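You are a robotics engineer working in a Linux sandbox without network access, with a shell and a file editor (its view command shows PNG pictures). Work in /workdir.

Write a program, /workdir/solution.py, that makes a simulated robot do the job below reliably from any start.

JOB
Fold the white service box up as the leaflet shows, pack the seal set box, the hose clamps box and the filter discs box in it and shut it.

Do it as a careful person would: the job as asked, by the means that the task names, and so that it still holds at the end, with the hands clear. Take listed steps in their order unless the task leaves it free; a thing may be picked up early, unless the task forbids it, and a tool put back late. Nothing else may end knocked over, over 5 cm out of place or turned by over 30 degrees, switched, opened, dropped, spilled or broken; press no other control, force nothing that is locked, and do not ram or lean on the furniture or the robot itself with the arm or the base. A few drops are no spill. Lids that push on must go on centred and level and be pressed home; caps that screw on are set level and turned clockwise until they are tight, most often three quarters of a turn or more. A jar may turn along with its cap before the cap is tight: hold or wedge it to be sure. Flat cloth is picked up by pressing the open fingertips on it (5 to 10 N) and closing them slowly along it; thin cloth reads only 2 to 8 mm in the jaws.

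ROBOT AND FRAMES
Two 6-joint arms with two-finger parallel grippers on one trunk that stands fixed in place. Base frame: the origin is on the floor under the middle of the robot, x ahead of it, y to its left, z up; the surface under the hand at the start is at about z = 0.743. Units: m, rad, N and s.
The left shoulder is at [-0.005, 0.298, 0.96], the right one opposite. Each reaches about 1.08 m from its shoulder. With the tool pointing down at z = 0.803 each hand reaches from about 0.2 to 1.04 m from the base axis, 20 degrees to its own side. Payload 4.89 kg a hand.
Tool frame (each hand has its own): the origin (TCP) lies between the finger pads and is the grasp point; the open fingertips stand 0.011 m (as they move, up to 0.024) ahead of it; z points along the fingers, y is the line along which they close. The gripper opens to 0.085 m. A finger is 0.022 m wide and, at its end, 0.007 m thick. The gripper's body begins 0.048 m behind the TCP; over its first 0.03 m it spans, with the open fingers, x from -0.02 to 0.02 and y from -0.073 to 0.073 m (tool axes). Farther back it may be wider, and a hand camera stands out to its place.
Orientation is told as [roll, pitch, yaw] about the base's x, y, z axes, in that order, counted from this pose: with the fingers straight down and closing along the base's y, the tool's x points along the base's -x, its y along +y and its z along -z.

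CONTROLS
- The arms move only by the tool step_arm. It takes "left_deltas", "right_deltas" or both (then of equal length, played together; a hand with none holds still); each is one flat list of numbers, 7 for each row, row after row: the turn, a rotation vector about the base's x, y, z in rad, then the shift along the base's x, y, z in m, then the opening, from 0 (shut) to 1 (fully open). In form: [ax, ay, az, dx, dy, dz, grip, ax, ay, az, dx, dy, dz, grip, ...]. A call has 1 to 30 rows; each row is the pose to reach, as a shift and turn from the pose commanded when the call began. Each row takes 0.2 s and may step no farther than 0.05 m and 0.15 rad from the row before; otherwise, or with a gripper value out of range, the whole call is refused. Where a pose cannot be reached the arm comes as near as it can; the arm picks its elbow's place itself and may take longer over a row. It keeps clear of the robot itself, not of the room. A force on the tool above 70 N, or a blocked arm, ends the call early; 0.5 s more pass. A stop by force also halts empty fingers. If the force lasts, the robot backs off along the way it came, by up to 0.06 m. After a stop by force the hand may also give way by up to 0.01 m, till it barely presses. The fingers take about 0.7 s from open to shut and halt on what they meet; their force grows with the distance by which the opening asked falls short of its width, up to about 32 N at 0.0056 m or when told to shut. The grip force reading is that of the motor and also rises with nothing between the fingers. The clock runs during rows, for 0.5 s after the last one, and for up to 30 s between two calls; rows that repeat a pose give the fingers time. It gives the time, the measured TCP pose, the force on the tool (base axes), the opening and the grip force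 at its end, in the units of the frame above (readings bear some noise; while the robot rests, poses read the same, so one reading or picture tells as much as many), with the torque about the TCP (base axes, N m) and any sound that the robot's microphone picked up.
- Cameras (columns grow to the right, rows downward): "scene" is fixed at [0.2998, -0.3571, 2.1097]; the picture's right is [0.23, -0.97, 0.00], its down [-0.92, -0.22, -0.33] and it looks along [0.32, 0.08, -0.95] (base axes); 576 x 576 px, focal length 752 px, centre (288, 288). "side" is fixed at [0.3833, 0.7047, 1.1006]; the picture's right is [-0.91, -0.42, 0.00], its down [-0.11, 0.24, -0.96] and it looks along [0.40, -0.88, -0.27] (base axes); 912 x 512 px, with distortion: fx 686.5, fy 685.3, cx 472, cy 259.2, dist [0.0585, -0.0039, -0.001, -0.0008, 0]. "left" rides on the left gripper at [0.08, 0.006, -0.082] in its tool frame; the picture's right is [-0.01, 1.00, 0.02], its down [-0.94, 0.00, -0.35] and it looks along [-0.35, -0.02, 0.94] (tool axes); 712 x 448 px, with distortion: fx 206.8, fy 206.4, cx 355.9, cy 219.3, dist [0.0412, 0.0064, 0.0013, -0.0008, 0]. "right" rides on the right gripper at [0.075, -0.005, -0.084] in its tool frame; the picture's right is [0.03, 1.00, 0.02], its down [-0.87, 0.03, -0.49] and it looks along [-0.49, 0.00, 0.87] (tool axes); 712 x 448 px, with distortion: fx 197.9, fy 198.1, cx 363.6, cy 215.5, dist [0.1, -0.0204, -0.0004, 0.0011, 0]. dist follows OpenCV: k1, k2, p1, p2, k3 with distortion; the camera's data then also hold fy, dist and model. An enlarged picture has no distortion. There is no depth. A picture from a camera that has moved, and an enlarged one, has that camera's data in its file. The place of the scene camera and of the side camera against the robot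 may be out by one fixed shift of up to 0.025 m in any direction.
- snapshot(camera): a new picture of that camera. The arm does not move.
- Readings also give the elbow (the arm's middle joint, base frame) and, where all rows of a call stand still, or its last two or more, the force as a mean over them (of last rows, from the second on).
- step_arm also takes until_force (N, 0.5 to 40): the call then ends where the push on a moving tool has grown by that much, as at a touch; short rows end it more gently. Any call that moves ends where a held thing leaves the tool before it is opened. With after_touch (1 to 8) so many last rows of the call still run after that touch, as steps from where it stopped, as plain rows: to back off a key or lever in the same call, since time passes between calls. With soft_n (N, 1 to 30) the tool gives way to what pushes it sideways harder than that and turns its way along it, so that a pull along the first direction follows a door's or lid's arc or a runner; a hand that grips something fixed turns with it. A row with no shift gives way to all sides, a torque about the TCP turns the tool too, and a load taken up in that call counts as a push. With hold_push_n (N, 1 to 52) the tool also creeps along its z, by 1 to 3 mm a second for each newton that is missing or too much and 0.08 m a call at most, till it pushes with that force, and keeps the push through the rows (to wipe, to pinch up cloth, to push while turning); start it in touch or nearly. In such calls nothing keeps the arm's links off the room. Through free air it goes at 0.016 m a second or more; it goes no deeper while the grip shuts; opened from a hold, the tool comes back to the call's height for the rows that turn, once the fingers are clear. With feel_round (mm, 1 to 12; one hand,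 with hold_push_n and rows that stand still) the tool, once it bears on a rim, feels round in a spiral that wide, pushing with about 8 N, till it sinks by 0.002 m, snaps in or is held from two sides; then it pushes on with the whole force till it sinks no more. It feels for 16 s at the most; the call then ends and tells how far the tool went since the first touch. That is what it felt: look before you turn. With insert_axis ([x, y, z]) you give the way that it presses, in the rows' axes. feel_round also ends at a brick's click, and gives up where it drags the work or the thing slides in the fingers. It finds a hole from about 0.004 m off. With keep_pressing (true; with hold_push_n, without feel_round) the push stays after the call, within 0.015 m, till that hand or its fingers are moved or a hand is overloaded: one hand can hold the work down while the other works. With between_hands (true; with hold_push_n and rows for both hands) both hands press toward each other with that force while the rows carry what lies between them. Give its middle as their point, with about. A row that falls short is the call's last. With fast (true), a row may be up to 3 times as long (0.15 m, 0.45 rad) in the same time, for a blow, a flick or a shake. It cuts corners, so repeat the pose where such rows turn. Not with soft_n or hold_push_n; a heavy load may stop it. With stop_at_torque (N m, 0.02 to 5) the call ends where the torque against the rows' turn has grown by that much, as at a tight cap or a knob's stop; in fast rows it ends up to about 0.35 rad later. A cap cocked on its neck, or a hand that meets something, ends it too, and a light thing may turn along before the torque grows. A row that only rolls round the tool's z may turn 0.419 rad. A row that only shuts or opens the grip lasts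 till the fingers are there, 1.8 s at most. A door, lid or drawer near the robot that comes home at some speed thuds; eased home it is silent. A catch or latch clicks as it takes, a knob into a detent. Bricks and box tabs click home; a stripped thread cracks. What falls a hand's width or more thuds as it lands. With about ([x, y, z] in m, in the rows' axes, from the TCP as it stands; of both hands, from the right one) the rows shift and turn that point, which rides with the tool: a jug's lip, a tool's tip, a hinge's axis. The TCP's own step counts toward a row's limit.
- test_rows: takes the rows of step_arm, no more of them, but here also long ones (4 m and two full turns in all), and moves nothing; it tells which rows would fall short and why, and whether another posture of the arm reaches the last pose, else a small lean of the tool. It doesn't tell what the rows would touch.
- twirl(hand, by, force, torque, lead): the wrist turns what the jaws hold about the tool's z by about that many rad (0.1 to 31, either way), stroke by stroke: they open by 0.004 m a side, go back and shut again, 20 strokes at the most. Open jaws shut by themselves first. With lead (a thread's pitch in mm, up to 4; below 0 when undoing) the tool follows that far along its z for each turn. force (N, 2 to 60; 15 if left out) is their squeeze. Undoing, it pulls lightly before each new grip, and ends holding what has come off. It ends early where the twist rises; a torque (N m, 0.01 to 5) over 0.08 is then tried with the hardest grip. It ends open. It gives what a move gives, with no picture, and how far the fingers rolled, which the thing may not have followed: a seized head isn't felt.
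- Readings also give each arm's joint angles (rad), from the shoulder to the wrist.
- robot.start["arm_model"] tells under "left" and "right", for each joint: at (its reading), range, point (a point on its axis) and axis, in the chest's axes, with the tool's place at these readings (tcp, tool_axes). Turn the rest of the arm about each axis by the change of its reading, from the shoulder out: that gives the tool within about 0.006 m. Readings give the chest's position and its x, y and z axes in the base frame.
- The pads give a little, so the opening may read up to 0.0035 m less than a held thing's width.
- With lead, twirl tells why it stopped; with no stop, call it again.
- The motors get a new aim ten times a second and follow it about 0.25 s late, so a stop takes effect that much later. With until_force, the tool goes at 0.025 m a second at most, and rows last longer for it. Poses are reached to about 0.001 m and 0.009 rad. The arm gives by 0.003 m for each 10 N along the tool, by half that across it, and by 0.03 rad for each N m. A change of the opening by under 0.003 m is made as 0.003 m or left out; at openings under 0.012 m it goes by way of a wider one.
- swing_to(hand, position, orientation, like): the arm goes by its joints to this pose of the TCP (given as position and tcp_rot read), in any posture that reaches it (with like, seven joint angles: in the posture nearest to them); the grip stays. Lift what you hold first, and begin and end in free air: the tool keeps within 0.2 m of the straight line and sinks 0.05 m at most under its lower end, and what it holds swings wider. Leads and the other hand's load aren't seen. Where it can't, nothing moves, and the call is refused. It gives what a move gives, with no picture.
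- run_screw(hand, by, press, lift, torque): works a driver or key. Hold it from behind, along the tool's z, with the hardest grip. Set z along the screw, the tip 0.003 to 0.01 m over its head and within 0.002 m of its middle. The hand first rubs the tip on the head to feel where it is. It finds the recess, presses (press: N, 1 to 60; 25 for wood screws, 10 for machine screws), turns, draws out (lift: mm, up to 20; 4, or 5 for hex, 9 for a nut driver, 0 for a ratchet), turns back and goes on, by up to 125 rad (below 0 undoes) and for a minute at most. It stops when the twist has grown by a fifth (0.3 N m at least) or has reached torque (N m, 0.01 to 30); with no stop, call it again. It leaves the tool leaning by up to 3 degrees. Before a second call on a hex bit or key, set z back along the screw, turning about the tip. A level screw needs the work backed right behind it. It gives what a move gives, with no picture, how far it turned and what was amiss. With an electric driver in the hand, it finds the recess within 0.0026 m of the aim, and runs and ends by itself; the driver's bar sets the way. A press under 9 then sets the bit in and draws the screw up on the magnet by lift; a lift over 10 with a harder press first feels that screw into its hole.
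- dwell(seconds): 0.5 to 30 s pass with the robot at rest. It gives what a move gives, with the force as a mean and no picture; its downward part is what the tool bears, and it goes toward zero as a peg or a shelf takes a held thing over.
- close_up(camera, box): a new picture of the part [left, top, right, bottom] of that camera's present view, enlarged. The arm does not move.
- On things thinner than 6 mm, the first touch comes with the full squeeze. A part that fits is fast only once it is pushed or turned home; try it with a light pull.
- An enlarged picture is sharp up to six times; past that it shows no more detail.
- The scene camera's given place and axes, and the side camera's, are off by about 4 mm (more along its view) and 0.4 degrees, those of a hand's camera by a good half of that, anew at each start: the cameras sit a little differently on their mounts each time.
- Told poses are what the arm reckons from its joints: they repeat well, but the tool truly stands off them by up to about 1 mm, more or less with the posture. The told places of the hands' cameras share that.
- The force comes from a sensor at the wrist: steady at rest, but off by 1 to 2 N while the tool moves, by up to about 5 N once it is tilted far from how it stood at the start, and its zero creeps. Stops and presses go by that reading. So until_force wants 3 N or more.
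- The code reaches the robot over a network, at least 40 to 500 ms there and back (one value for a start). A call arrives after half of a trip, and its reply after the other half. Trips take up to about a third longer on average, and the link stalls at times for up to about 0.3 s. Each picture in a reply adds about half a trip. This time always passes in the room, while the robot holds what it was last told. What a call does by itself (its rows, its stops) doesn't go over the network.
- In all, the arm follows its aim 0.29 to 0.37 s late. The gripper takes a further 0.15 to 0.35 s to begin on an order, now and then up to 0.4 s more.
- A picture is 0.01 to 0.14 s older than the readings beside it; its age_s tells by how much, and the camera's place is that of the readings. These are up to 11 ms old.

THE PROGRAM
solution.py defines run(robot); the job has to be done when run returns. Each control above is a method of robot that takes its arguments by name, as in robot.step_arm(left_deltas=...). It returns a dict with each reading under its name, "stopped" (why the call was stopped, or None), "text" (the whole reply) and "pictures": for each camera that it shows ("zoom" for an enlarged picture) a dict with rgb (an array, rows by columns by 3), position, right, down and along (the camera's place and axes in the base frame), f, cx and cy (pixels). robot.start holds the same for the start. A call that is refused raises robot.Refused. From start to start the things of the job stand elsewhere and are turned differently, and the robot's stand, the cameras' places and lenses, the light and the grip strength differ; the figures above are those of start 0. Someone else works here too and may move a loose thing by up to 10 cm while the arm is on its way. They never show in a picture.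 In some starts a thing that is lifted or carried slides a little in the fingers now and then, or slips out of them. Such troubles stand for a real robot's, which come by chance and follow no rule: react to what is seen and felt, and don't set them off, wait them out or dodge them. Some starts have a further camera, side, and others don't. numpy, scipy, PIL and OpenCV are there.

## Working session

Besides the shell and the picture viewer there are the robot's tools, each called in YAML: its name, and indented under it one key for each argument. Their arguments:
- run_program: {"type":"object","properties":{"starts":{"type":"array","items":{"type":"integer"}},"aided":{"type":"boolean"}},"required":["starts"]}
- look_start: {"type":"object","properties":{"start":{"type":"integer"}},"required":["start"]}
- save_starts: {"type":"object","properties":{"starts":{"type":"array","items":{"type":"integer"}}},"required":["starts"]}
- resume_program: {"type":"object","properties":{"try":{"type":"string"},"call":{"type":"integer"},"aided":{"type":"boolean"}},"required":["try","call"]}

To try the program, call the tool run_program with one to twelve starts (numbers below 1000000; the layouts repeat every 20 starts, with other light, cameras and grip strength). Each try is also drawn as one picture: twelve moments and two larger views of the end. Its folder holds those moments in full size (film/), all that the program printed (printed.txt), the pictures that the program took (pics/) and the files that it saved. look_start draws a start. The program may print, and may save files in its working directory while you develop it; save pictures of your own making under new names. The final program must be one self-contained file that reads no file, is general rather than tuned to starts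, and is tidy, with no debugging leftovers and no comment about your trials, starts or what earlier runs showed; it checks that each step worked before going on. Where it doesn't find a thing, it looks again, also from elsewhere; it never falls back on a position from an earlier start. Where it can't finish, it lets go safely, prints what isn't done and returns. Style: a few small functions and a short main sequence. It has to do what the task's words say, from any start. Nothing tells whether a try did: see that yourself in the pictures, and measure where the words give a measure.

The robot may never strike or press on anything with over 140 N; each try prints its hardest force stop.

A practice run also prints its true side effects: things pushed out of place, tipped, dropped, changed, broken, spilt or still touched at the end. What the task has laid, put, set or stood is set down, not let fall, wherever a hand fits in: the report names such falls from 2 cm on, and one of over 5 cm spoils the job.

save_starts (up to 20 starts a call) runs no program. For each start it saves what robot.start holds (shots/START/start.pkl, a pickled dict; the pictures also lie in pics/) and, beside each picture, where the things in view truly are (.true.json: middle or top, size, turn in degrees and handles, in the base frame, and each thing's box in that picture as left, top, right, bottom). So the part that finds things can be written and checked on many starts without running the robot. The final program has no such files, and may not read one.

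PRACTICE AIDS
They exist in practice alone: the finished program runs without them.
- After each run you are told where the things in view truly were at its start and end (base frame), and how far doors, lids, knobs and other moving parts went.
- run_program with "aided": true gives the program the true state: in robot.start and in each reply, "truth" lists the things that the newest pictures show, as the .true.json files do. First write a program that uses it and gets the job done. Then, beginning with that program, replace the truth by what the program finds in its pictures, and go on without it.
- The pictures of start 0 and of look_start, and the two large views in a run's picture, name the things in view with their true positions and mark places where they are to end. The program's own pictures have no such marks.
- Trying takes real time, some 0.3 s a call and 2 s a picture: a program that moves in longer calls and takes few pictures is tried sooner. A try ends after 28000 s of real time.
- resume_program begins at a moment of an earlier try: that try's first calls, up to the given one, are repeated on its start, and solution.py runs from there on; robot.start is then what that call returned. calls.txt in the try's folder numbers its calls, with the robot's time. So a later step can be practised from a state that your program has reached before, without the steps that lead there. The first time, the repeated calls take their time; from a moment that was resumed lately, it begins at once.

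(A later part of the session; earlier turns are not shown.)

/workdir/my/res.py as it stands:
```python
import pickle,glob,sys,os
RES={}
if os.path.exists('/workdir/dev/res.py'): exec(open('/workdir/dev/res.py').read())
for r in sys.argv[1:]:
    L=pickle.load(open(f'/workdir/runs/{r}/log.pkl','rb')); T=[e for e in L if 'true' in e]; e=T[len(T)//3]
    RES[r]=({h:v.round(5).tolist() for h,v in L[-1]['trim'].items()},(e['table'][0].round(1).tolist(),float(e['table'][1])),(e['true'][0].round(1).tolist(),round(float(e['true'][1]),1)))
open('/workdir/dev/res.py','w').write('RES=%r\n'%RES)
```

```bash
cd /workdir && ls runs | tail -5 && cat runs/051_start30/printed.txt | tail -80
```

```text
049_start28
049_start29
050_start26
051_start30
051_start31
[134] up t=416 FL [-3.9  0.5 32.2] FR [ 0.3 -1.4  0.2] fw=88 wt=5 iw=4
[135] top t=420 FL [-3.5  0.3 31.9] FR [-0.5  0.3  6.8] fw=90 wt=79 iw=10
[139] look fit 0.77 moved [-0.4  0.6] err [-0.4 -0.4] -0.1 front 50/50 top 44/46 inner 4/2
[141] level t=443 FL [-2.2  1.5 32.2] FR [-0.2 -1.8  2. ] iw=9
[142] 250 t=448 FL [-1.9  1.2 31.7] FR [0.9 0.4 2.9] sL=90 sR=90 efL=90 efR=90 fw=89 wt=97 iw=61
[143] 18 t=451 FL [-2.2  0.7 32.3] FR [ 2.1  8.6 -2.9] wt=87 iw=78
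[144] 10 t=455 FL [-1.5  0.2 31.4] FR [-2.7  6.8 10. ] wt=74 iw=98
[145] shut 16.0 t=456 FL [-1.4  0.2 31.5] FR [-3.2  6.  10.1] iw=99
[146] later 14.0 t=461 FL [-1.4  0.3 31.3] FR [-3.2  4.9 10.2] fw=90 wt=71 iw=103
[147] pressed t=464 FL [-1.9  0.4 31.9] FR [ 0.6  0.2 -0.2] wt=75 iw=104
[149] look fit 0.75 moved [-0.2 -0.5] err [-0.7 -0.5] -0.1 front 90/90 top 96/76 inner 90/103
[156] look fit 0.86 moved [ 0.9 -0.2] err [ 0.1 -0.8] 0.2
   push -2.0 1.5 [-0.7  8.5  4. ]
[160] first t=501 FL [-0.1  3.8  0.5] FR [-2.7 -2.  27.5] wt=78 iw=102 bw=13 flap=6
   push -2.0 2.1 [-1.2 10.2  4.1]
[164] 30 t=514 FL [-2.6  2.2 -1.5] FR [-3.  -2.1 28. ] bw=17 flap=5
[165] up t=519 FL [-1.5  1.  -0.3] FR [-3.1 -1.9 28.1] bw=87 flap=3
[168] look fit 0.68 moved [ 0.2 -1. ] err [ 0.  -1.3] -0.3 back 31/31
[178] look fit 0.83 moved [0.8 2.4] err [ 0.8 -0.2] 0.3 back 1/-1
   push -0.7 2.6 [ 8.9 -0.9  1.3]
[183] first t=569 FL [ 8.9 -1.4 -0.5] FR [-3.5 -1.5 29.9] sR=89 ebL=93 iw=101 bw=27 lid=1 wR=21 flap=1 B=([0.599, 0.095, 0.777], 1.0, 28)
   push -0.7 2.6 [ 9.1 -0.5  0.8]
[186] end t=580 FL [-0.6  1.   1.9] FR [-2.7 -1.4 29.8] wR=160
[190] look fit 0.81 moved [-0.  -0.1] err [ 0.7 -0.4] 0.2 wing1 98/94
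   push -4.0 1.5 [-8.7  1.   0.9]
[195] first t=606 FL [-11.    2.6  -0.5] FR [-2.4 -1.2 29.3] wL=22 wR=94 B=([0.6, 0.095, 0.777], 1.0, 28)
   push -4.0 1.5 [-8.6  0.9  0.7]
[198] end t=617 FL [-4.  -1.2  2.1] FR [-2.3 -1.  29.8] wL=160
[202] look fit 0.73 moved [-0.2  0.1] err [ 0.5 -0.2] 0.2 wing-1 90/95
   push -1.4 1.5 [1.4 7.1 1.5]
[206] first t=643 FL [-0.9  8.6  0.3] FR [-2.5 -1.3 29.9] wL=95 flap=24
   push -1.4 2.6 [1.3 7.7 1.7]
[210] end t=655 FL [-0.1  2.1 -0.3] FR [-2.1 -1.2 29.6] flap=108
[214] look fit 0.69 moved [0.2 0.5] err [0.7 0.2] 0.2 flap 62/62
[221] look fit 0.69 moved [-0.1 -2.3] err [ 0.7 -1.4] -0.1 floor 1/0 back 26/28 lid 5/4
[226] seal s [0.8 1.3 0.1 0.6 1.9] [ 1.1  0.9  0.2 -0.5  0. ] lean 0 skew 0 cost 0 0
   grip 53.0 0.052 19.9
   put True [-23.8   2.    7.6] [-1.1 -0.6  0.4] 11.6
[242] look fit 0.55 moved [-2.3  1. ] err [ 1.2 -0.3] 0.2 ('seal', [-47.0, 1.0, 12.0], -89)
[247] hose c [ 0.4 -0.4  0.7 -1.3 -0.2] [ 0.1  0.2  0.4 -1.4 -2. ] lean 15 skew 12 cost 29 29
   grip 65.6 0.0661 17.7
   put True [ 279.6 -820.1    7.1] [-0.2  0.   1.4] 17.5
[261] hose c [ 1.  -0.1  0.1 -2.8 -0.1] [ 1.2  0.1  0.7 -2.5 -0.5] lean 0 skew 0 cost 0 0
   grip 42.5 0.0425 16.3
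   put True [27.2  3.2  6.5] [-1.2  0.3  0.9] 16.6
[277] look fit 0.58 moved [-0.1  1.1] err [ 0.7 -1.1] 0.2 ('seal', [-46.0, 2.0, 12.0], -89) ('hose', [29.0, 33.0, 12.0], -180)
[282] filter [0.1 0.2 2.7 2.1 0.5] [-0.2 -0.9  0.1  1.7  0.6] lean 45 skew 0 cost 29 29
   grip 55.7 0.0527 23.7
   put True [ 180.  -819.7    9.8] [-1.1  1.1  0.9] 23.8
[297] filter [ 0.2 -2.1 -0.2  2.4  2.6] [ 0.5  1.1  1.6 -0.2 -1.1] lean 0 skew 0 cost 0 0
   grip 47.9 0.0484 25.0
   put True [ 25.  -25.2   6.4] [-1.2  0.1  2.6] 24.9
[309] look fit 0.60 moved [0.3 0.1] err [ 1.  -0.9] 0.1 ('seal', [-46.0, 2.0, 12.0], -89) ('hose', [29.0, 33.0, 12.0], -180) ('filt', [26.0, -27.0, 12.0], 89)
[312] look fit 0.73 moved [-0.8 -0.5] err [ 0.1 -1.5] -0.2 back 25/28 lid 6/4 ('seal', [-46.0, 2.0, 12.0], -89) ('hose', [29.0, 33.0, 12.0], -180) ('filt', [26.0, -27.0, 12.0], 89)
   ! 315 heard: click, click
[319] up t=951 FL [-4.1  1.9 -0.3] FR [-2.3  0.1 18.4] wt=80 iw=99 bw=89 lid=8 wL=94 B=([0.597, 0.087, 0.74], 0.0, 0)
[321] 135 t=958 FL [-2.8  4.2  1.9] FR [-0.4 -0.1  2.3] wt=81 bw=90 lid=41 flap=62 B=([0.597, 0.086, 0.74], 0.0, 0)
[322] pinned t=962 FL [-2.5 -0.1 14. ] FR [ 0.4 -0.5  2. ] lid=59
[324] tuck t=970 FL [-3.7  2.  13.2] FR [ 0.5 -2.3 -0.4] lid=58 flap=110
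[325] in t=975 FL [-4.3  5.4 16.6] FR [-0.2 -1.9  0. ] lid=73 flap=102
[328] down t=983 FL [-2.1  0.5 13.1] FR [0.2 0.9 1.8] ebR=93 lid=92 flap=88
CRASH Traceback (most recent call last):
  File "solution.py", line 1292, in run
    else: main(robot)
          ~~~~^^^^^^^
  File "solution.py", line 1220, in run
    insist(rig, box, *left[0])
    ~~~~~~^^^^^^^^^^^^^^^^^^^^
  File "solution.py", line 1195, in insist
    if step(rig, box, *details):
       ~~~~^^^^^^^^^^^^^^^^^^^^
  File "solution.py", line 1176, in shut
    press_lid(rig, box)
    ~~~~~~~~~^^^^^^^^^^
  File "solution.py", line 1156, in press_lid
    rig.move(holder, rig.told[other].shifted(Z * 60), step=8)
                     ~~~~~~~~^^^^^^^
KeyError: <function other at 0x7fa4a8263c40>

                                                                                                                                                                                                                                                                                                                                                                                                                                                                                                                                                                                                                                                                                                                                                                                                                                                                                                                                                                                                                                                                                                                                                                                                                                                                                                                                                                                                                                                                                                                                                                                                                                                                                                      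                                                                                                                                                                                                                                                                                                                                                                                                                                                                                                                                                                                                                                                                                                                                                                                                                                                                                                                                                                                                  
```

```bash
cd /workdir && cat runs/051_start31/printed.txt | tail -80; wc -l src/*.py dev/*.py; cat d.sh
```

```text
[157] first t=489 FL [1.  2.6 0.9] FR [-0.6 -2.6 29.9] bw=13 flap=5 B=([0.588, 0.129, 0.745], 10.0, 0)
   push -0.8 2.7 [-0.8  7.1  4.9]
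[161] 30 t=502 FL [1.  2.  1.6] FR [-0.2 -5.9 30.4] bw=16
[162] up t=506 FL [1.1 0.5 1.6] FR [ 0.3 -4.6 29.9] bw=86 flap=3
[165] look fit 0.77 moved [ 0.8 -2. ] err [ 1.1 -0.6] 0.1 back 34/30
[175] look fit 0.88 moved [-2.9  1.9] err [0.1 0.4] -0.0 back 1/-2
   push 0.6 3.2 [10.4 -1.4  1.9]
[180] first t=555 FL [14.8 -0.7  2.3] FR [-2.5 -1.6 32.7] bw=26 lid=1 wR=22 flap=1 B=([0.585, 0.138, 0.782], 10.0, 28)
   push 0.6 3.2 [ 9.9 -1.6  1.8]
[183] end t=566 FL [ 3.5 -0.2  3.8] FR [-2.3 -1.8 32.3] wR=162
[187] look fit 0.85 moved [ 0.2 -0. ] err [0.3 0.3] 0.0 wing1 97/95
   push -4.0 1.5 [-7.5  0.5  0.2]
[192] first t=591 FL [-6.   0.3 -0.1] FR [-1.5 -1.2 31.5] wL=22 wR=95
   push -4.0 1.5 [-7.9  2.   0.5]
[195] end t=601 FL [-1.4  0.2  4. ] FR [-1.3 -1.2 31.8] wL=163
[199] look fit 0.74 moved [-0.5 -0. ] err [-0.4  0.3] -0.1 wing-1 90/96
   push -0.8 2.1 [-1.4  9.5  3.6]
[204] first t=628 FL [-1.3 10.1  1.2] FR [-1.8 -1.4 31.9] wL=96 flap=23
   push -0.8 2.1 [-0.3  7.9  3.8]
[207] end t=638 FL [-0.   2.2  1. ] FR [-1.7 -1.3 32.2] flap=108
[211] look fit 0.77 moved [0.3 1.5] err [-0.2  1.9] -0.4 flap 62/62
[218] look fit 0.77 moved [ 1.5 -1.5] err [ 0.9 -0.4] -0.0 floor 1/0 back 27/28 lid 5/4
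[223] seal s [-0.1  1.2  0.6  4.6  3.9] [0.5 0.5 0.4 1.3 2.1] lean 15 skew 0 cost 23 23
   ! 227 heard: crack
   grip 51.1 0.0428 26.8
   ! 228 stopped in row 1 (right hand): the held thing left the tool; the commanded pose is now the measured one
[233] seal s [-0.1  1.7  0.6  3.  -1.3] [ 0.7  1.4  0.4  0.6 -2.6] lean 15 skew 0 cost 23 23
   grip 46.4 0.0428 23.1
   put True [ 140.2 -819.8    6.7] [ 0.8 -0.5  1.5] 22.8
[248] seal s [ 0.   0.7  0.3  3.6 -0.9] [-0.2 -0.   0.4  0.9 -3. ] lean 0 skew 0 cost 0 0
   grip 46.0 0.0428 29.8
The try to pack the seal set box did not work.
   ! 256 heard: thud
[259] seal s [ 0.7  1.2  0.2  3.4 -1.2] [ 0.4  0.3  0.3  0.9 -3.1] lean 0 skew 0 cost 0 0
   grip 45.9 0.0423 29.9
   put True [-23.9   1.3   6.2] [-0.3 -0.7  1. ] 30.1
[276] look fit 0.67 moved [ 0.4 -2.1] err [ 1.3 -2.6] 0.3 ('seal', [-54.0, 0.0, 13.0], 90)
[281] hose c [-1.4 -0.1  0.4  1.6  4. ] [-0.2  0.2  0.1  0.1  1.5] lean 0 skew 0 cost 0 0
   ! 286 heard: crack
   ! 286 stopped in row 1 (right hand): the held thing left the tool; the commanded pose is now the measured one
   grip 46.5 0.0405 34.3
   put True [27.3  3.3  6.3] [ 0.2 -0.7  3.9] 34.3
[299] look fit 0.67 moved [-0.2  0.1] err [ 1.1 -2.6] 0.3 ('seal', [-54.0, 0.0, 13.0], 90) ('hose', [28.0, 37.0, 13.0], -180)
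[304] filter [-0.9 -0.7  0.7  5.1  1.9] [ 0.3  0.4 -0.1  2.5  1. ] lean 15 skew 0 cost 23 23
   ! 308 heard: crack
   grip 55.0 0.0476 33.7
   ! 309 stopped in row 1 (right hand): the held thing left the tool; the commanded pose is now the measured one
[314] filter [-0.6 -1.3 -0.3  2.9 -1.5] [ 0.4 -1.1  0.1  1.6 -2.8] lean 15 skew 0 cost 23 23
   grip 51.2 0.0479 24.0
   put True [ 320.5 -780.4    6.3] [ 0.6 -1.3  3.2] 23.4
[329] filter [ 0.3  0.3  0.8  2.9 -2.2] [ 0.1 -0.5  0.4  1.  -3. ] lean 0 skew 0 cost 0 0
   grip 51.0 0.0476 29.9
   put True [ 25.7 -24.6   6. ] [-0.1 -0.9  2.5] 30.4
[342] look fit 0.62 moved [-1.4  0.5] err [-0.3 -2. ] -0.3 ('seal', [-54.0, 0.0, 13.0], 90) ('hose', [28.0, 37.0, 13.0], -180) ('filt', [27.0, -26.0, 12.0], 90)
[345] look fit 0.80 moved [1.  1.4] err [ 0.8 -0.6] -0.0 back 27/28 lid 5/4 ('seal', [-54.0, 0.0, 12.0], 90) ('hose', [28.0, 37.0, 12.0], -180) ('filt', [27.0, -26.0, 11.0], 90)
[352] up t=1017 FL [2.2 1.5 2. ] FR [-1.9 -1.8 19.5] bw=88 lid=9 B=([0.588, 0.13, 0.745], 11.0, 0)
[354] 135 t=1023 FL [0.2 2.  6. ] FR [ 0.6 -3.1  5.9] bw=90 lid=39 flap=62 B=([0.588, 0.127, 0.745], 11.0, 0)
[355] pinned t=1027 FL [ 1.8  0.4 17.2] FR [ 0.8 -2.2  6.1] lid=58 B=([0.588, 0.128, 0.745], 10.0, 0)
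[357] tuck t=1035 FL [ 1.2  2.1 17.5] FR [-0.6 -3.4  2. ] flap=112
[358] in t=1040 FL [-1.5  2.7 19.9] FR [-0.3 -2.9  1.3] lid=70 flap=106 B=([0.589, 0.127, 0.745], 10.0, 0)
[361] down t=1048 FL [ 0.1  1.3 15.8] FR [ 1.5 -0.6  2.6] lid=92 flap=88
CRASH Traceback (most recent call last):
  File "solution.py", line 1292, in run
    else: main(robot)
          ~~~~^^^^^^^
  File "solution.py", line 1220, in run
    insist(rig, box, *left[0])
    ~~~~~~^^^^^^^^^^^^^^^^^^^^
  File "solution.py", line 1195, in insist
    if step(rig, box, *details):
       ~~~~^^^^^^^^^^^^^^^^^^^^
  File "solution.py", line 1176, in shut
    press_lid(rig, box)
    ~~~~~~~~~^^^^^^^^^^
  File "solution.py", line 1156, in press_lid
    rig.move(holder, rig.told[other].shifted(Z * 60), step=8)
                     ~~~~~~~~^^^^^^^
KeyError: <function other at 0x7f76df76fc40>

                                                                                                                                                                                                                                                                                                                                                                                                                                                                                                                                                                                                                                                                                                                                                                                                                                                                                                                                                                                                                                                                                                                                                                                                                                                                                                                                                                                                                                                                                                                                                                                                  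                                                                                                                                                                                                                                                                                                                                                                                                                                                                                                                                                                                                                                                                                                                                                                                                                                                                                                                                                                                                                                                                                                      
  177 src/10_motion.py
  227 src/20_sight.py
   57 src/25_table.py
   94 src/30_hands.py
   82 src/35_survey.py
  238 src/40_fold.py
   77 src/45_cartons.py
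  144 src/50_pack.py
   83 src/60_shut.py
   45 src/70_main.py
  110 dev/aid.py
   23 dev/e1.py
   17 dev/e2.py
   79 dev/lib0.py
    1 dev/res.py
    1 dev/t.py
 1455 total
#!/bin/bash
cd /workdir; cat src/[0-8]*.py dev/aid.py dev/res.py dev/t.py > solution.py
```

```bash
cd /workdir && cat src/10_motion.py src/20_sight.py
```

```text
import re
from itertools import product

import numpy as np
import cv2
from scipy import ndimage, optimize
from scipy.spatial.transform import Rotation

HANDS = ('left', 'right')
POINTING_DOWN = np.diag([-1.0, 1.0, -1.0])
X, Y, Z = np.eye(3)
FULL_GAP = 85.0
HALF_FINGER = 11.0
ARM_BASE = {'left': np.array([60, 420, 960]), 'right': np.array([60, -420, 960])}
TABLE_WIDTH = 1200
ROUGH_LEVEL = 743


class Failed(Exception):
    """A step that could not be done."""


def sin(degrees):
    return np.sin(np.radians(degrees))


def cos(degrees):
    return np.cos(np.radians(degrees))


def unit(vector):
    return np.asarray(vector, float) / np.linalg.norm(vector)


def turn(axis, degrees):
    return Rotation.from_rotvec(unit(axis) * np.radians(degrees)).as_matrix()


def other(hand):
    return HANDS[hand == 'left']


def finger_length(gap):
    """How far the fingertips stand ahead of the TCP at this opening."""
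    return np.sqrt(57.5 ** 2 - (gap / 2 - 6) ** 2) - 33.2


class Pose:
    """A hand's pose in the base frame: the point between the fingertips, the tool's axes, the opening."""

    def __init__(self, tip, axes, gap):
        self.tip, self.axes, self.gap = np.asarray(tip, float), axes, gap
        self.tcp = self.tip - axes[:, 2] * finger_length(gap)
        self.wrist = self.tcp - axes[:, 2] * 242

    def shifted(self, by):
        return Pose(self.tip + by, self.axes, self.gap)

    def opened(self, gap):
        return Pose(self.tip, self.axes, gap)

    def jaws(self, gap):
        """The pose that only the jaws' moving leads to."""
        return Pose(self.tcp + self.axes[:, 2] * finger_length(gap), self.axes, gap)

    def way_to(self, goal, step):
        """Poses along the straight way to the goal, one for each row."""
        spin = Rotation.from_matrix(goal.axes @ self.axes.T).as_rotvec()
        angle = np.linalg.norm(spin)
        length = np.linalg.norm(goal.tip - self.tip) + abs(finger_length(goal.gap) - finger_length(self.gap))
        rows = int(np.ceil(max(1, length / step, angle / 0.13) - 0.05))
        return [Pose(self.tip + (goal.tip - self.tip) * t, Rotation.from_rotvec(spin * t).as_matrix() @ self.axes,
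                     self.gap + (goal.gap - self.gap) * t) for t in np.arange(1, rows + 1) / rows]

    def way_through(self, goals, step):
        poses = [self]
        for goal in goals:
            poses += poses[-1].way_to(goal, step)
        return poses[1:]


class Rig:
    """The robot, with its last reading and the poses that its hands were told."""

    def __init__(self, robot):
        self.robot, self.reading, self.table = robot, robot.start, None
        self.trim = {hand: np.zeros(6) for hand in HANDS}
        self.told = {hand: self.measured(hand) for hand in HANDS}

    def measured(self, hand):
        axes = Rotation.from_euler('xyz', self.reading[hand + '_tcp_rot']).as_matrix() @ POINTING_DOWN
        gap = float(np.clip(1000 * self.reading[hand + '_width'], 0, FULL_GAP))
        return Pose(1000 * np.array(self.reading[hand + '_position']) + axes[:, 2] * finger_length(gap), axes, gap)

    def force(self, hand):
        return np.array(self.reading.get(hand + '_mean force', self.reading[hand + '_ft_force']))

    def room(self, pose):
        """How far the right forearm stays clear of the ledge over the table's right end when its hand has this pose."""
        x, y, _ = pose.wrist - ARM_BASE['right']
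        aside = turn(Z, np.degrees(np.arctan2(y, x) - np.arcsin(134 / np.hypot(x, y)))) @ Y
        end = pose.wrist - 127 * aside - 100 * unit(np.cross(pose.axes[:, 2], aside))
        reach = end - ARM_BASE['right']
        rise = np.degrees(np.arccos(min(1, (reach @ reach + 425 ** 2 - 392 ** 2) / 850 / np.linalg.norm(reach))))
        elbow = ARM_BASE['right'] + turn(aside, -rise) @ unit(reach) * 425
        _, along, height = self.table.local(np.vstack([np.linspace(end, elbow, 14), end - 20 * aside])).T
        inside = along + TABLE_WIDTH
        from_ledge = np.hypot((inside - 125).clip(0), (np.abs(height - 377) - 30).clip(0))
        return min(from_ledge.min(), inside[height < 377].min(initial=np.inf)) - 75

    def rows(self, hand, poses):
        start = self.told[hand]
        if hand == 'right' and self.table and min(map(self.room, poses)) < min(-5, self.room(start) - 5):
            raise Failed('the right arm would come too near the wall')
        return [float(number) for pose in poses for number in (
            *Rotation.from_matrix(pose.axes @ start.axes.T).as_rotvec(),
            *(pose.tcp - start.tcp) / 1000, np.clip(pose.gap / FULL_GAP, 0, 1))]

    def follow(self, ways, **options):
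        """Takes hands through their poses together, one for each row; tells whether an awaited touch ended that."""
        while any(ways.values()):
            self.reading = self.robot.step_arm(
                **{hand + '_deltas': self.rows(hand, way[:30]) for hand, way in ways.items()}, **options)
            text = self.reading['text']
            row = re.search(r'stopped in row (\d+)', text)
            done = int(row[1]) if row else 30
            self.told.update({hand: way[:done][-1] for hand, way in ways.items()})
            ways = {hand: way[done:] for hand, way in ways.items()}
            if self.reading['stopped'] or 'short by' in text:
                self.told = {hand: self.measured(hand).jaws(self.told[hand].gap) for hand in HANDS}
                if self.reading['stopped'] and 'until_force' in options:
                    return True
                if 'left the tool' not in text:
                    raise Failed(self.reading['stopped'] or 'a pose is out of reach')
        return False

    def move(self, hand, *goals, step=40, **options):
        return self.follow({hand: self.told[hand].way_through(goals, step)}, **options)

    def wait(self, seconds):
        self.reading = self.robot.dwell(seconds=seconds)


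class Box:
    """The box's frame: origin on the table under the floor's middle, x away from the robot, y toward the lid."""

    def __init__(self, origin, heading, folds=()):
        self.folds = dict(folds)
        self.place(origin, heading)

    def place(self, origin, heading):
        self.origin, self.heading = np.array(origin, float), heading
        to_lid = turn(Z, heading) @ Y
        away = np.cross(to_lid, Z) * np.sign(to_lid[1])
        self.axes = np.column_stack([away, to_lid, Z])
        self.lid_hand, self.front_hand = HANDS if to_lid[1] > 0 else HANDS[::-1]

    def world(self, points):
        return self.origin + np.asarray(points, float) @ self.axes.T

    def local(self, points):
        return (np.asarray(points, float) - self.origin) @ self.axes

    def side_of(self, hand):
        """The direction in which this hand's arm lies."""
        return Y if hand == self.lid_hand else -Y

    def pose(self, tip, up=Z, camera=-X, gap=0):
        """The pose with the fingertips at tip, the wrist toward up and the hand's camera toward camera."""
        along, across = -self.axes @ unit(up), self.axes @ camera
        across = unit(across - along * (across @ along))
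        return Pose(self.world(tip), np.column_stack([across, np.cross(along, across), along]), gap)


def leaning(toward, degrees):
    return Z * cos(degrees) + toward * sin(degrees)



def both_halves(*corners):
    return [*corners, *[(-x, y) for x, y in corners[::-1]]]


def cutting_plan():
    """Each panel's parent and its corners on the flat blank; its crease runs from the last corner to the first."""
    panels = {
        'floor': (None, both_halves((91.5, 76.5), (91.5, -76.5))),
        'front': ('floor', both_halves((92.5, -76.5), (92.5, -141.7))),
        'top': ('front', both_halves((88.5, -141.7), (88.5, -148.5))),
        'inner': ('top', both_halves((88.5, -148.5), (85.5, -210.5), (68, -210.5), (66, -213.5), (34, -213.5), (32, -210.5))),
        'back': (None, both_halves((91.5, 76.5), (91.5, 141.5))),
        'lid': ('back', both_halves((87.5, 141.5), (87.5, 284))),
        'flap': ('lid', both_halves((82, 284), (70.5, 341)))}
    wing = [(87.5, 148.5), (98, 151), (110, 158.5), (122, 173), (133, 190), (143, 210), (143, 256.5), (87.5, 278)]
    ear = [(94, 73.5), (94, 133), (144, 133), (154, 113), (154, 73.5)]
    for side in (1, -1):
        panels['side', side] = 'floor', np.multiply([(91.5, -73.5), (156, -73.5), (156, 73.5), (91.5, 73.5)], (side, 1))
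        panels['wing', side] = 'lid', np.multiply(wing, (side, 1))
        for end in (1, -1):
            panels['ear', side, end] = ('side', side), np.multiply(ear, (side, end))
    panels = {name: Panel(*panel) for name, panel in panels.items()}
    for child in panels.values():
        if child.parent:
            parent = panels[child.parent]
            cut = ~child.covers(parent.edge)
            parent.edge, parent.outward = parent.edge[cut], parent.outward[cut]
    return panels


class Panel:
    """A panel of the blank, with points along its cut edges."""

    def __init__(self, parent, corners):
        corners = np.column_stack([corners, np.full(len(corners), 1.5)])
        self.parent, self.hinge = parent, corners[0]
        sense = np.sign(np.cross(corners[-1] - corners[0], corners.mean(0) - corners[0])[2])
        self.axis = unit(corners[-1] - corners[0]) * sense
        self.edge, self.outward = np.zeros((2, 0, 3))
        for a, b in zip(corners, corners[1:]):
            count = int(np.linalg.norm(b - a) / 5)
            self.edge = np.vstack([self.edge, np.linspace(a, b, count + 2)[1:-1]])
            self.outward = np.vstack([self.outward, np.tile(np.cross(Z, unit(b - a)) * sense, (count, 1))])
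        self.area = cv2.dilate(cv2.fillPoly(np.zeros((800, 800), np.uint8), [np.int32(corners[:, :2] + 400.5)], 1), np.ones((5, 5)))

    def covers(self, points):
        columns, rows = np.clip(points[:, :2] + 400.5, 0, 799).astype(int).T
        return self.area[rows, columns] > 0


PANELS = cutting_plan()


def folded(folds):
    """For each panel, the turn and the shift that take it from the flat blank to its place."""
    places = {None: (np.eye(3), np.zeros(3))}
    for name, panel in PANELS.items():
        axes, shift = places[panel.parent]
        own = turn(panel.axis, folds.get(name, 0))
        places[name] = axes @ own, shift + axes @ (panel.hinge - own @ panel.hinge)
    return places


def hand_spheres(pose, with_camera):
    """Spheres that wrap a hand: their middles and radii."""
    half = pose.gap / 2
    parts = [(0, 0, 115, 46), (0, 0, 170, 55), (0, 0, 250, 75)] + [(80, 0, 120, 35)] * with_camera
    for side in (1, -1):
        parts += [(0, side * (half + 4), 8, 17), (0, side * (half + 5), 30, 18),
                  (0, side * (0.8 * half + 20), 58, 26), (0, side * (0.3 * half + 40), 90, 32)]
    parts = np.array(parts)
    return pose.tip + (parts[:, :3] * [1, 1, -1]) @ pose.axes.T, parts[:, 3]


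class View:
    """A picture with its camera, and the hands that stand in its way."""

    def __init__(self, rig, camera, picture):
        self.camera, self.picture = camera, picture
        self.logs = np.log(cv2.GaussianBlur(picture['rgb'].astype(np.float32), (0, 0), 0.7) + 12)
        self.position = 1000 * np.array(picture['position'], float)
        self.axes = np.column_stack([picture[name] for name in ('right', 'down', 'along')])
        self.correct(rig.trim.get(camera, np.zeros(6)))
        spheres = [hand_spheres(rig.measured(hand), hand != camera) for hand in HANDS]
        self.middles, self.radii = (np.concatenate(part) for part in zip(*spheres))

    def correct(self, trim):
        """Shifts and turns the camera, in its own axes."""
        self.position = self.position + self.axes @ trim[:3]
        self.axes = self.axes @ Rotation.from_rotvec(trim[3:]).as_matrix()

    def pixels(self, points):
        picture, seen = self.picture, (points - self.position) @ self.axes
        x, y = np.moveaxis(seen[..., :2] / np.maximum(seen[..., 2:], 1), -1, 0)
        k1, k2, p1, p2, k3 = picture.get('dist', np.zeros(5))
        r = np.minimum(x * x + y * y, 4)
        bend = 1 + r * (k1 + r * (k2 + r * k3))
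        x, y = x * bend + 2 * p1 * x * y + p2 * (r + 2 * x * x), y * bend + 2 * p2 * x * y + p1 * (r + 2 * y * y)
        return (np.where(r < 4, picture['cx'] + picture['f'] * x - 0.5, -9),
                picture['cy'] + picture.get('fy', picture['f']) * y - 0.5)

    def colours(self, points):
        """The logarithms of red, green and blue at these places; not a number where they are out of sight."""
        columns, rows = self.pixels(points)
        colours = np.stack([ndimage.map_coordinates(self.logs[..., k], [rows, columns], order=1, cval=np.nan)
                            for k in range(3)], -1)
        rays, middles = points - self.position, self.middles - self.position
        lengths = np.linalg.norm(rays, axis=-1, keepdims=True)
        along = rays / lengths @ middles.T
        hidden = (along > 0) & (along < lengths + self.radii) & ((middles ** 2).sum(1) - along ** 2 < self.radii ** 2)
        colours[hidden.any(-1)] = np.nan
        return colours

    def paleness(self, points):
        return self.colours(points) @ [-0.4, 0, 1]


def edges_in_sight(view, box, folds, names=PANELS):
    """Points on these panels' cut edges that no panel hides, and the directions across them in the picture."""
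    places, eye = folded(folds), box.local(view.position)
    points, across = [], []
    for name in names:
        panel, (axes, shift) = PANELS[name], places[name]
        own_eye = (eye - shift) @ axes
        edge = panel.edge + Z * 1.5 * np.tanh(2 * unit(own_eye - panel.hinge)[2])
        normals = np.cross(np.cross(Z, panel.outward), own_eye - edge) * np.sign(own_eye[2] - 1.5)
        points.append(edge @ axes.T + shift)
        across.append(normals / np.linalg.norm(normals, axis=1, keepdims=True) @ axes.T)
    points, across = np.vstack(points), np.vstack(across)
    clear = np.ones(len(points), bool)
    for name, panel in PANELS.items():
        axes, shift = places[name]
        starts, end = (points - shift) @ axes, (eye - shift) @ axes
        share = (1.5 - starts[:, 2]) / (end[2] - starts[:, 2] + 1e-9)
        clear &= ~((share > 0.002) & (share < 1) & panel.covers(starts + (end - starts) * share[:, None]))
    return box.world(points[clear]), across[clear] @ box.axes.T


def edge_strength(view, points, across, offsets):
    """How much the paleness falls across the edge points, at these offsets from them."""
    pixel = np.linalg.norm(points - view.position, axis=1)[:, None, None] / view.picture['f']
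    places, half = points[:, None] + across[:, None] * offsets[:, None], across[:, None] * np.maximum(pixel * 1.2, 0.8)
    inside, outside = np.exp(2.3 * view.paleness(places - half)), np.exp(2.3 * view.paleness(places + half))
    return (inside - outside) / np.fmax.reduce(inside, 1, keepdims=True) / 2.3


def edge_equations(view, box, reach):
    """For each edge point found in the picture: how the box's and the camera's moving shift it, and its offset."""
    points, across = edges_in_sight(view, box, box.folds)
    offsets = np.linspace(-reach, reach, 41)
    strength = edge_strength(view, points, across, offsets)
    seen = np.isfinite(strength).all(1)
    points, across, strength = points[seen], across[seen], strength[seen]
    best = np.argmax(strength * (1 - 0.3 * (offsets / reach) ** 2), axis=1)
    found = (strength.max(1) > 0.04) & (best > 0) & (best < 40)
    by_box = np.column_stack([across, np.cross(points - box.origin, across)[:, 2]])
    by_camera = -np.hstack([across @ view.axes, np.cross(points - view.position, across) @ view.axes])
    rows = np.hstack([by_box, *[by_camera * (view.camera == hand) for hand in HANDS]])
    return rows[found], offsets[best][found], len(points)


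def align(rig, box, views, reaches=(10, 6, 3, 3), height=0.0, cameras=0.0):
    """Fits the box's place to the edges in the views; tells the share of the edge points in sight that agree."""
    freedom = np.array([30, 30, height, 0.2, *np.tile(np.repeat([0.3, 0.0005], 3), 2) * cameras])
    moved = np.zeros(16)
    for reach in reaches:
        rows, offsets, counts = zip(*[edge_equations(view, box, reach) for view in views])
        rows, offsets, change = np.vstack(rows) * freedom, np.concatenate(offsets), np.zeros(16)
        for _ in range(8):
            weighted = rows.T / (1 + ((offsets - rows @ change) * 4 / reach) ** 2) ** 2
            change = np.linalg.solve(weighted @ rows + np.eye(16), weighted @ offsets - moved)
        moved, step = moved + change, change * freedom
        box.place(box.origin + step[:3], box.heading + np.degrees(step[3]))
        for hand, trim in zip(HANDS, step[4:].reshape(2, 6)):
            rig.trim[hand] = rig.trim[hand] + trim
            for view in views:
                view.correct(trim * (view.camera == hand))
    return np.sum(np.abs(offsets - rows @ change) < 1.5) / max(sum(counts), 40)


def family(name):
    """A panel and those that hang on it."""
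    return [name, *[member for child, panel in PANELS.items() if panel.parent == name for member in family(child)]]


def agreement(view, box, folds, names):
    """How well the picture shows the edges of these panels where these folds put them, from 0 to 1."""
    strength = edge_strength(view, *edges_in_sight(view, box, folds, names), np.array([-1.2, 0, 1.2]))
    strength = np.tanh(strength.clip(0).mean(1) / 0.1)
    return np.nansum(strength) / (np.isfinite(strength).sum() + 12)


def measure_fold(view, box, name):
    """The angle of a panel's crease that fits the picture best."""
    names, expected = [name] if name[0] == 'side' else family(name), box.folds[name]
    angles = np.arange(-42 if name[0] == 'ear' else 0, 116, 2)
    fits = np.array([agreement(view, box, {**box.folds, name: angle}, names) for angle in angles])
    fits += 0.06 * np.exp(-((angles - expected) / 15) ** 2)
    near = np.abs(angles - angles[fits.argmax()]) < 7
    return np.average(angles[near], weights=(fits[near] - 0.8 * fits.max()).clip(0))


def level_grid(frame, xs, ys, z=0):
    return frame.world(np.stack(np.broadcast_arrays(xs[:, None], ys[None, :], z), -1))


def slopes_of(values):
    """The direction in which the values rise, nearly a unit long at any clear edge."""
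    slopes = np.stack(np.gradient(ndimage.gaussian_filter(values, 0.8, radius=1)), -1)
    return slopes / (np.linalg.norm(slopes, axis=-1, keepdims=True) + 0.045)


def likeliest_blank(view, level, cell=6):
    """The place at which the flat blank's outline matches the picture best."""
    xs, ys = np.arange(-100, 1320, cell), np.arange(-760, 760, cell)
    slopes = np.float32(np.nan_to_num(slopes_of(view.paleness(level_grid(Box([0, 0, level], 0), xs, ys, 3)))))
    outline = [np.vstack([getattr(panel, part) for panel in PANELS.values()]) for part in ('edge', 'outward')]
    half, best = 354 // cell, (-np.inf,)
    for heading in range(-180, 180, 2):
        points, outward = (part @ turn(Z, heading).T for part in outline)
        pattern = np.zeros((2 * half + 1, 2 * half + 1, 2), np.float32)
        np.add.at(pattern, tuple(np.rint(points[:, :2] / cell + half).astype(int).T), -outward[:, :2])
        _, score, _, (column, row) = cv2.minMaxLoc(cv2.matchTemplate(slopes, pattern, cv2.TM_CCORR))
        best = max(best, (score, xs[row + half], ys[column + half], heading))
    return Box([*best[1:3], level], best[3]), best[0] / len(outline[0])
```

```bash
cd /workdir && cat src/25_table.py src/30_hands.py src/35_survey.py
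```

```text
def woodenness(view, box, points):
    """1 where these places have the hue of the table around the flat blank, 0 where they have the card's."""
    hue = lambda places: view.colours(places) @ [[1, 0], [-1, 1], [0, -1]]
    rim = np.vstack([panel.edge + panel.outward * 25 for panel in PANELS.values()])
    card = np.nanmedian(hue(box.world(rim * [0.4, 0.8, 2])), axis=0)
    around = hue(box.world(rim)) - card
    wood = np.nanmedian(around[around.sum(1) > np.nanpercentile(around.sum(1), 60)], axis=0)
    return (hue(points) - card) @ wood / (wood @ wood)


class Table(Box):
    """The table's frame, with its origin at the near left corner, and a map of the large things at its back."""

    def chart(self, box, views):
        grid = level_grid(self, np.arange(0, 700, 5), -np.arange(0, TABLE_WIDTH, 5))
        taken = (np.nanmean([woodenness(view, box, grid) for view in views], 0) < 0.55) & ~under_blank(box, grid)
        taken[:60] = False
        large = ndimage.binary_opening(ndimage.uniform_filter(taken * 1.0, 5) > 0.5, iterations=8)
        taken = np.logical_or.accumulate(ndimage.binary_dilation(large, iterations=8, mask=ndimage.binary_opening(taken)))
        self.distances = 5 * ndimage.distance_transform_edt(~taken)

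    def free(self, points):
        """How far these points lie from the things at the back."""
        rows, columns, _ = (self.local(points) / [5, -5, 1]).T
        return ndimage.map_coordinates(self.distances, [rows, columns], order=0, mode='nearest')


def under_blank(box, grid):
    covered = np.any([panel.covers(box.local(grid.reshape(-1, 3))) for panel in PANELS.values()], 0)
    return ndimage.binary_dilation(covered.reshape(grid.shape[:2]), iterations=3)


def find_table(box, views):
    """The table, from its near edge and its left end; None where they don't show."""
    grid = level_grid(Box(box.origin, 0), np.arange(-800, 800, 4), np.arange(-1000, 1000, 4))
    blank = under_blank(box, grid)
    woods = [np.where(blank, np.nan, np.clip(woodenness(view, box, grid), 0.15, 1.6)) for view in views]
    slopes = np.nan_to_num(np.nanmean([slopes_of(wood / 2) for wood in woods], 0))

    def lines(heading, offsets, span):
        """How much more wooden it gets across each of some parallel lines."""
        inward, along = turn(Z, heading).T[:2, :2]
        rows, columns = np.rint((offsets[:, None, None] * inward + span[:, None] * along) / 4 + [200, 250]).astype(int).T
        return (slopes[rows.clip(0, 399), columns.clip(0, 499)] @ inward).mean(0)

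    def corner(heading):
        nears, lefts, span = np.arange(-370, 0, 3), np.arange(-850, -300, 3), np.arange(0, 520, 8)
        edge = lines(heading, nears, span) + 0.6 * np.abs(lines(heading, nears, -span))
        near = nears[edge.argmax()]
        end = lines(heading - 90, lefts, near + 10 + span * 0.6)
        return edge.max() * end.max(), heading, near, -lefts[end.argmax()]

    score, heading, near, left = max(map(corner, np.arange(-50, 50, 0.5)))
    print('table', round(score, 2), heading, near, left, 'other %.2f' % max(corner(h)[0] for h in np.arange(-50, 50, 0.5) if abs(h - heading) > 5))  #dbg
    return Table(box.origin + turn(Z, heading) @ [near, left, 0], heading) if score > 0.11 else None


def off_the_wall(rig, pose):
    while rig.table and rig.room(pose) < -2:
        pose = pose.shifted(rig.table.axes @ Y * 4)
    return pose


def travel(rig, box, hand, goal, height=140):
    """Up, across at this height over the table, and down to the goal."""
    level = box.origin[2] + height
    start, end = [pose.shifted(Z * max(0, level - pose.tip[2])) for pose in (rig.told[hand], goal)]
    way = [start, end, end, end, goal]
    if start.axes[:, 0] @ end.axes[:, 0] < -0.3:
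        middle = Pose((start.tip + end.tip) / 2, POINTING_DOWN, goal.gap)
        way.insert(1, middle)
    if hand == 'right' and rig.table:
        way = [off_the_wall(rig, pose) for pose in rig.told[hand].way_through(way, 40)]
    rig.move(hand, *way)


def stand_by(rig, box, hand):
    own = box.side_of(hand)
    travel(rig, box, hand, box.pose(Y * 85 + own * 305 + Z * 230, leaning(own, 15)), 230)


def look(rig, camera):
    return View(rig, camera, rig.robot.snapshot(camera=camera)['pictures'][camera])


def look_at(rig, box, hand, target, up, camera=-X, distance=200):
    travel(rig, box, hand, box.pose(target + up * distance, up, camera, FULL_GAP))
    return look(rig, hand)


def inspect(rig, box, hand, y=0, expected=()):
    """Looks at the box from above, finds its place anew and measures the folds that are expected to have changed."""
    box.folds.update(expected)
    for lean, distance, least in ((20, 200, 0.5), (25, 300, 0.5), (14, 240, 0.33)):
        view = look_at(rig, box, hand, np.array([0, y, 25]), leaning(box.side_of(hand), lean), -X, distance)
        guess = search_around(rig, box, view, 105 if distance > 250 else 0)
        for name in expected:
            guess.folds[name] = measure_fold(view, guess, name)
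        fit = align(rig, guess, [view], (6, 3, 3))
        rep_box(rig, box, guess, expected, fit)  #dbg
        if fit > 0.33:
            box.place(guess.origin, guess.heading)
        if fit > least:
            box.folds = guess.folds
            return view
    raise Failed('the box was lost from sight')


def search_around(rig, box, view, spread):
    """The place, within so much of the box's last one, that fits the picture best."""
    shifts = np.arange(-spread, spread + 1, 35)
    guesses = [Box(box.world([x, y, 0]), box.heading, box.folds) for x in shifts for y in shifts]
    return max(guesses, key=lambda guess: align(rig, guess, [view], (24, 24, 16, 10, 6, 4) if spread else (10, 6, 4)))


def bear_on(rig, box, hand, touch, newtons, height=140):
    """Sets the fingers down at a pose and presses straight down."""
    travel(rig, box, hand, touch.shifted(Z * 10), height)
    free = rig.force(hand)
    rig.move(hand, touch.shifted(-Z * newtons / 5), step=3)
    for _ in range(4):
        spare = rig.force(hand) - free - Z * newtons
        if np.abs(spare).max() < 4:
            return
        rig.move(hand, rig.told[hand].shifted(spare / [5, 5, 3]), step=2)


def on_card(box, hand, point, lean, camera=1):
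    """The pose with an edge of the shut fingertips on a point and the hand leaning to its own side."""
    own = box.side_of(hand)
    return box.pose(point - leaning(own, lean + 90) * HALF_FINGER, leaning(own, lean), own * camera)


def hold(rig, box, hand, pose, y=0):
    """Pins the card to the table, unless the hand does so already, and has the other hand see that it stayed."""
    there = np.linalg.norm(rig.measured(hand).wrist - pose.wrist) < 12
    if there and rig.force(hand)[2] > 20:
        return
    if not there:
        stand_by(rig, box, other(hand))
    bear_on(rig, box, hand, pose, 32, 0 if there else 140)
    origin = box.origin
    inspect(rig, box, other(hand), y)
    if np.linalg.norm(box.origin - origin) > 10:
        raise Failed('the box has moved')


def hold_floor(rig, box, hand, x, y, lean):
    hold(rig, box, hand, on_card(box, hand, [x, y, 3], lean))


def find_blank(rig, views):
    """The flat blank's place that fits the hands' views best, and how well it does."""
    close = [view for view in views if view.camera in HANDS]
    guesses = [likeliest_blank(view, ROUGH_LEVEL)[0] for view in views]
    scores = [align(rig, box, close, (24, 16, 10, 6, 4), height=5) for box in guesses]
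    print('blank', np.round(scores, 2).tolist())  #dbg
    return guesses[np.argmax(scores)]


def survey(rig):
    """Finds the blank and the table, and learns how the hands' cameras sit."""
    pictures = rig.robot.start['pictures']
    views = [View(rig, camera, pictures[camera]) for camera in ('scene', *HANDS)]
    for shift in (0, 90, -90):
        box = find_blank(rig, views)
        room = Box(box.world([0, 55, 0]), 0)
        over_blank = lambda hand: [look_at(rig, room, hand, Y * shift / 3, Z, camera, 250) for camera in (Y, -X, -Y)]
        views = over_blank('left')
        views += [look_at(rig, room, 'left', np.array([-100, y + shift, 0]), Z, camera, 350)
                  for y, camera in ((350, Y), (420, -X))]
        views += over_blank('right')
        agreed = align(rig, box, views, (24, 16, 10, 6, 3, 3), height=15, cameras=1)
        print('agreed', agreed, box.origin, box.heading, {hand: (rig.trim[hand] * np.repeat([1, 57.3], 3)).round(2).tolist() for hand in HANDS})  #dbg
        rig.table = find_table(box, views) if agreed > 0.55 else None
        if rig.table:
            views.append(look_down(rig, 180, -850))
            rig.table.chart(box, views)
            return box, views
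        views = [views[-1], look(rig, 'scene')]
        look_at(rig, room, 'right', -Y * 350, Z, -X, 300)
    raise Failed('the flat box or the edges of the table were not found')


def spare_room(rig, box, cartons):
    """The least room that the arms have to spare while they fold the blank at this place."""
    wrists = {box.lid_hand: both_halves((190, 125), (164, 342), (0, 500)),
              box.front_hand: both_halves((190, -125), (0, -290), (0, 100))}
    flat = lambda points: box.world(np.column_stack([points, np.zeros(len(points))]))
    reaches = np.concatenate([np.hypot(*(flat(wrists[hand]) - ARM_BASE[hand]).T[:2]) for hand in HANDS])
    rooms = (reaches - 280, 900 - reaches, [rig.room(box.pose([x, y, 70])) for x, y in wrists['right']],
             rig.table.free(flat([(220, y) for y in range(-170, 330, 50)])),
             -rig.table.local(flat([(0, -240), (0, 370)]))[:, 1],
             *[carton.distance(flat([(0, -227)])) - 15 for carton in cartons])
    box.rooms = np.array([min(room) for room in rooms])  #dbg
    return np.concatenate(rooms).min()


def slide_blank(rig, box, goal):
    """Pushes the flat blank to a place with fingers in two opposite notches, which also feel the table's height."""
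    angle = (goal.heading - box.heading + 180) % 360 - 180
    side = min((1, -1), key=lambda side: abs(box.axes @ [side * 107, 140, 0] @ goal.axes[:, 0]))
    notch = lambda place, hand: place.pose(box.side_of(hand)[1] * np.array([side * 106.5, 141.5, 0]))
    for hand in (box.front_hand, box.lid_hand):
        bear_on(rig, box, hand, notch(box, hand), 8)
    box.origin[2] = goal.origin[2] = np.median([box.origin[2], *[rig.measured(hand).tip[2] + 0.3 for hand in HANDS]])
    print('level', [rig.measured(hand).tip[2] for hand in HANDS])  #dbg
    places = [Box(box.origin + (goal.origin - box.origin) * share - Z, box.heading + angle * min(1, 1.5 * share))
              for share in np.linspace(0, 1, 30)]
    rig.follow({hand: [notch(place, hand) for place in places] for hand in HANDS})
    rep(rig, 'slid', box)  #dbg
    rig.follow({hand: [notch(goal, hand).shifted(Z * z) for z in (2, 8, 20, 50)] for hand in HANDS})
    box.place(goal.origin, goal.heading)


def make_room(rig, box, views):
    """Slides the blank to where the arms have the most room for folding it."""
    cartons = cartons_on_table(rig, box, views[-1]).values()
    heading = rig.table.heading + 180 * (cos(box.heading - rig.table.heading) < 0)
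    places = [Box(rig.table.world([x, y, 0]), heading) for x in (120, 180, 200, 220) for y in range(-650, -250, 10)]
    goal, first = max(places, key=lambda place: spare_room(rig, place, cartons)), Box(box.origin, box.heading)
    print('goal', rig.table.local(goal.origin), goal.rooms)  #dbg
    for _ in range(4):
        slide_blank(rig, box, goal)
        first.origin[2] = rig.table.origin[2] = box.origin[2]
        align(rig, first, views, (4, 3, 3, 3), cameras=3)
        stand_by(rig, box, box.lid_hand)
        inspect(rig, box, box.front_hand, 40)
        if np.linalg.norm(box.origin - goal.origin) < 8 and cos(box.heading - goal.heading) > cos(3):
            return
    raise Failed('the flat box could not be slid into place')
```

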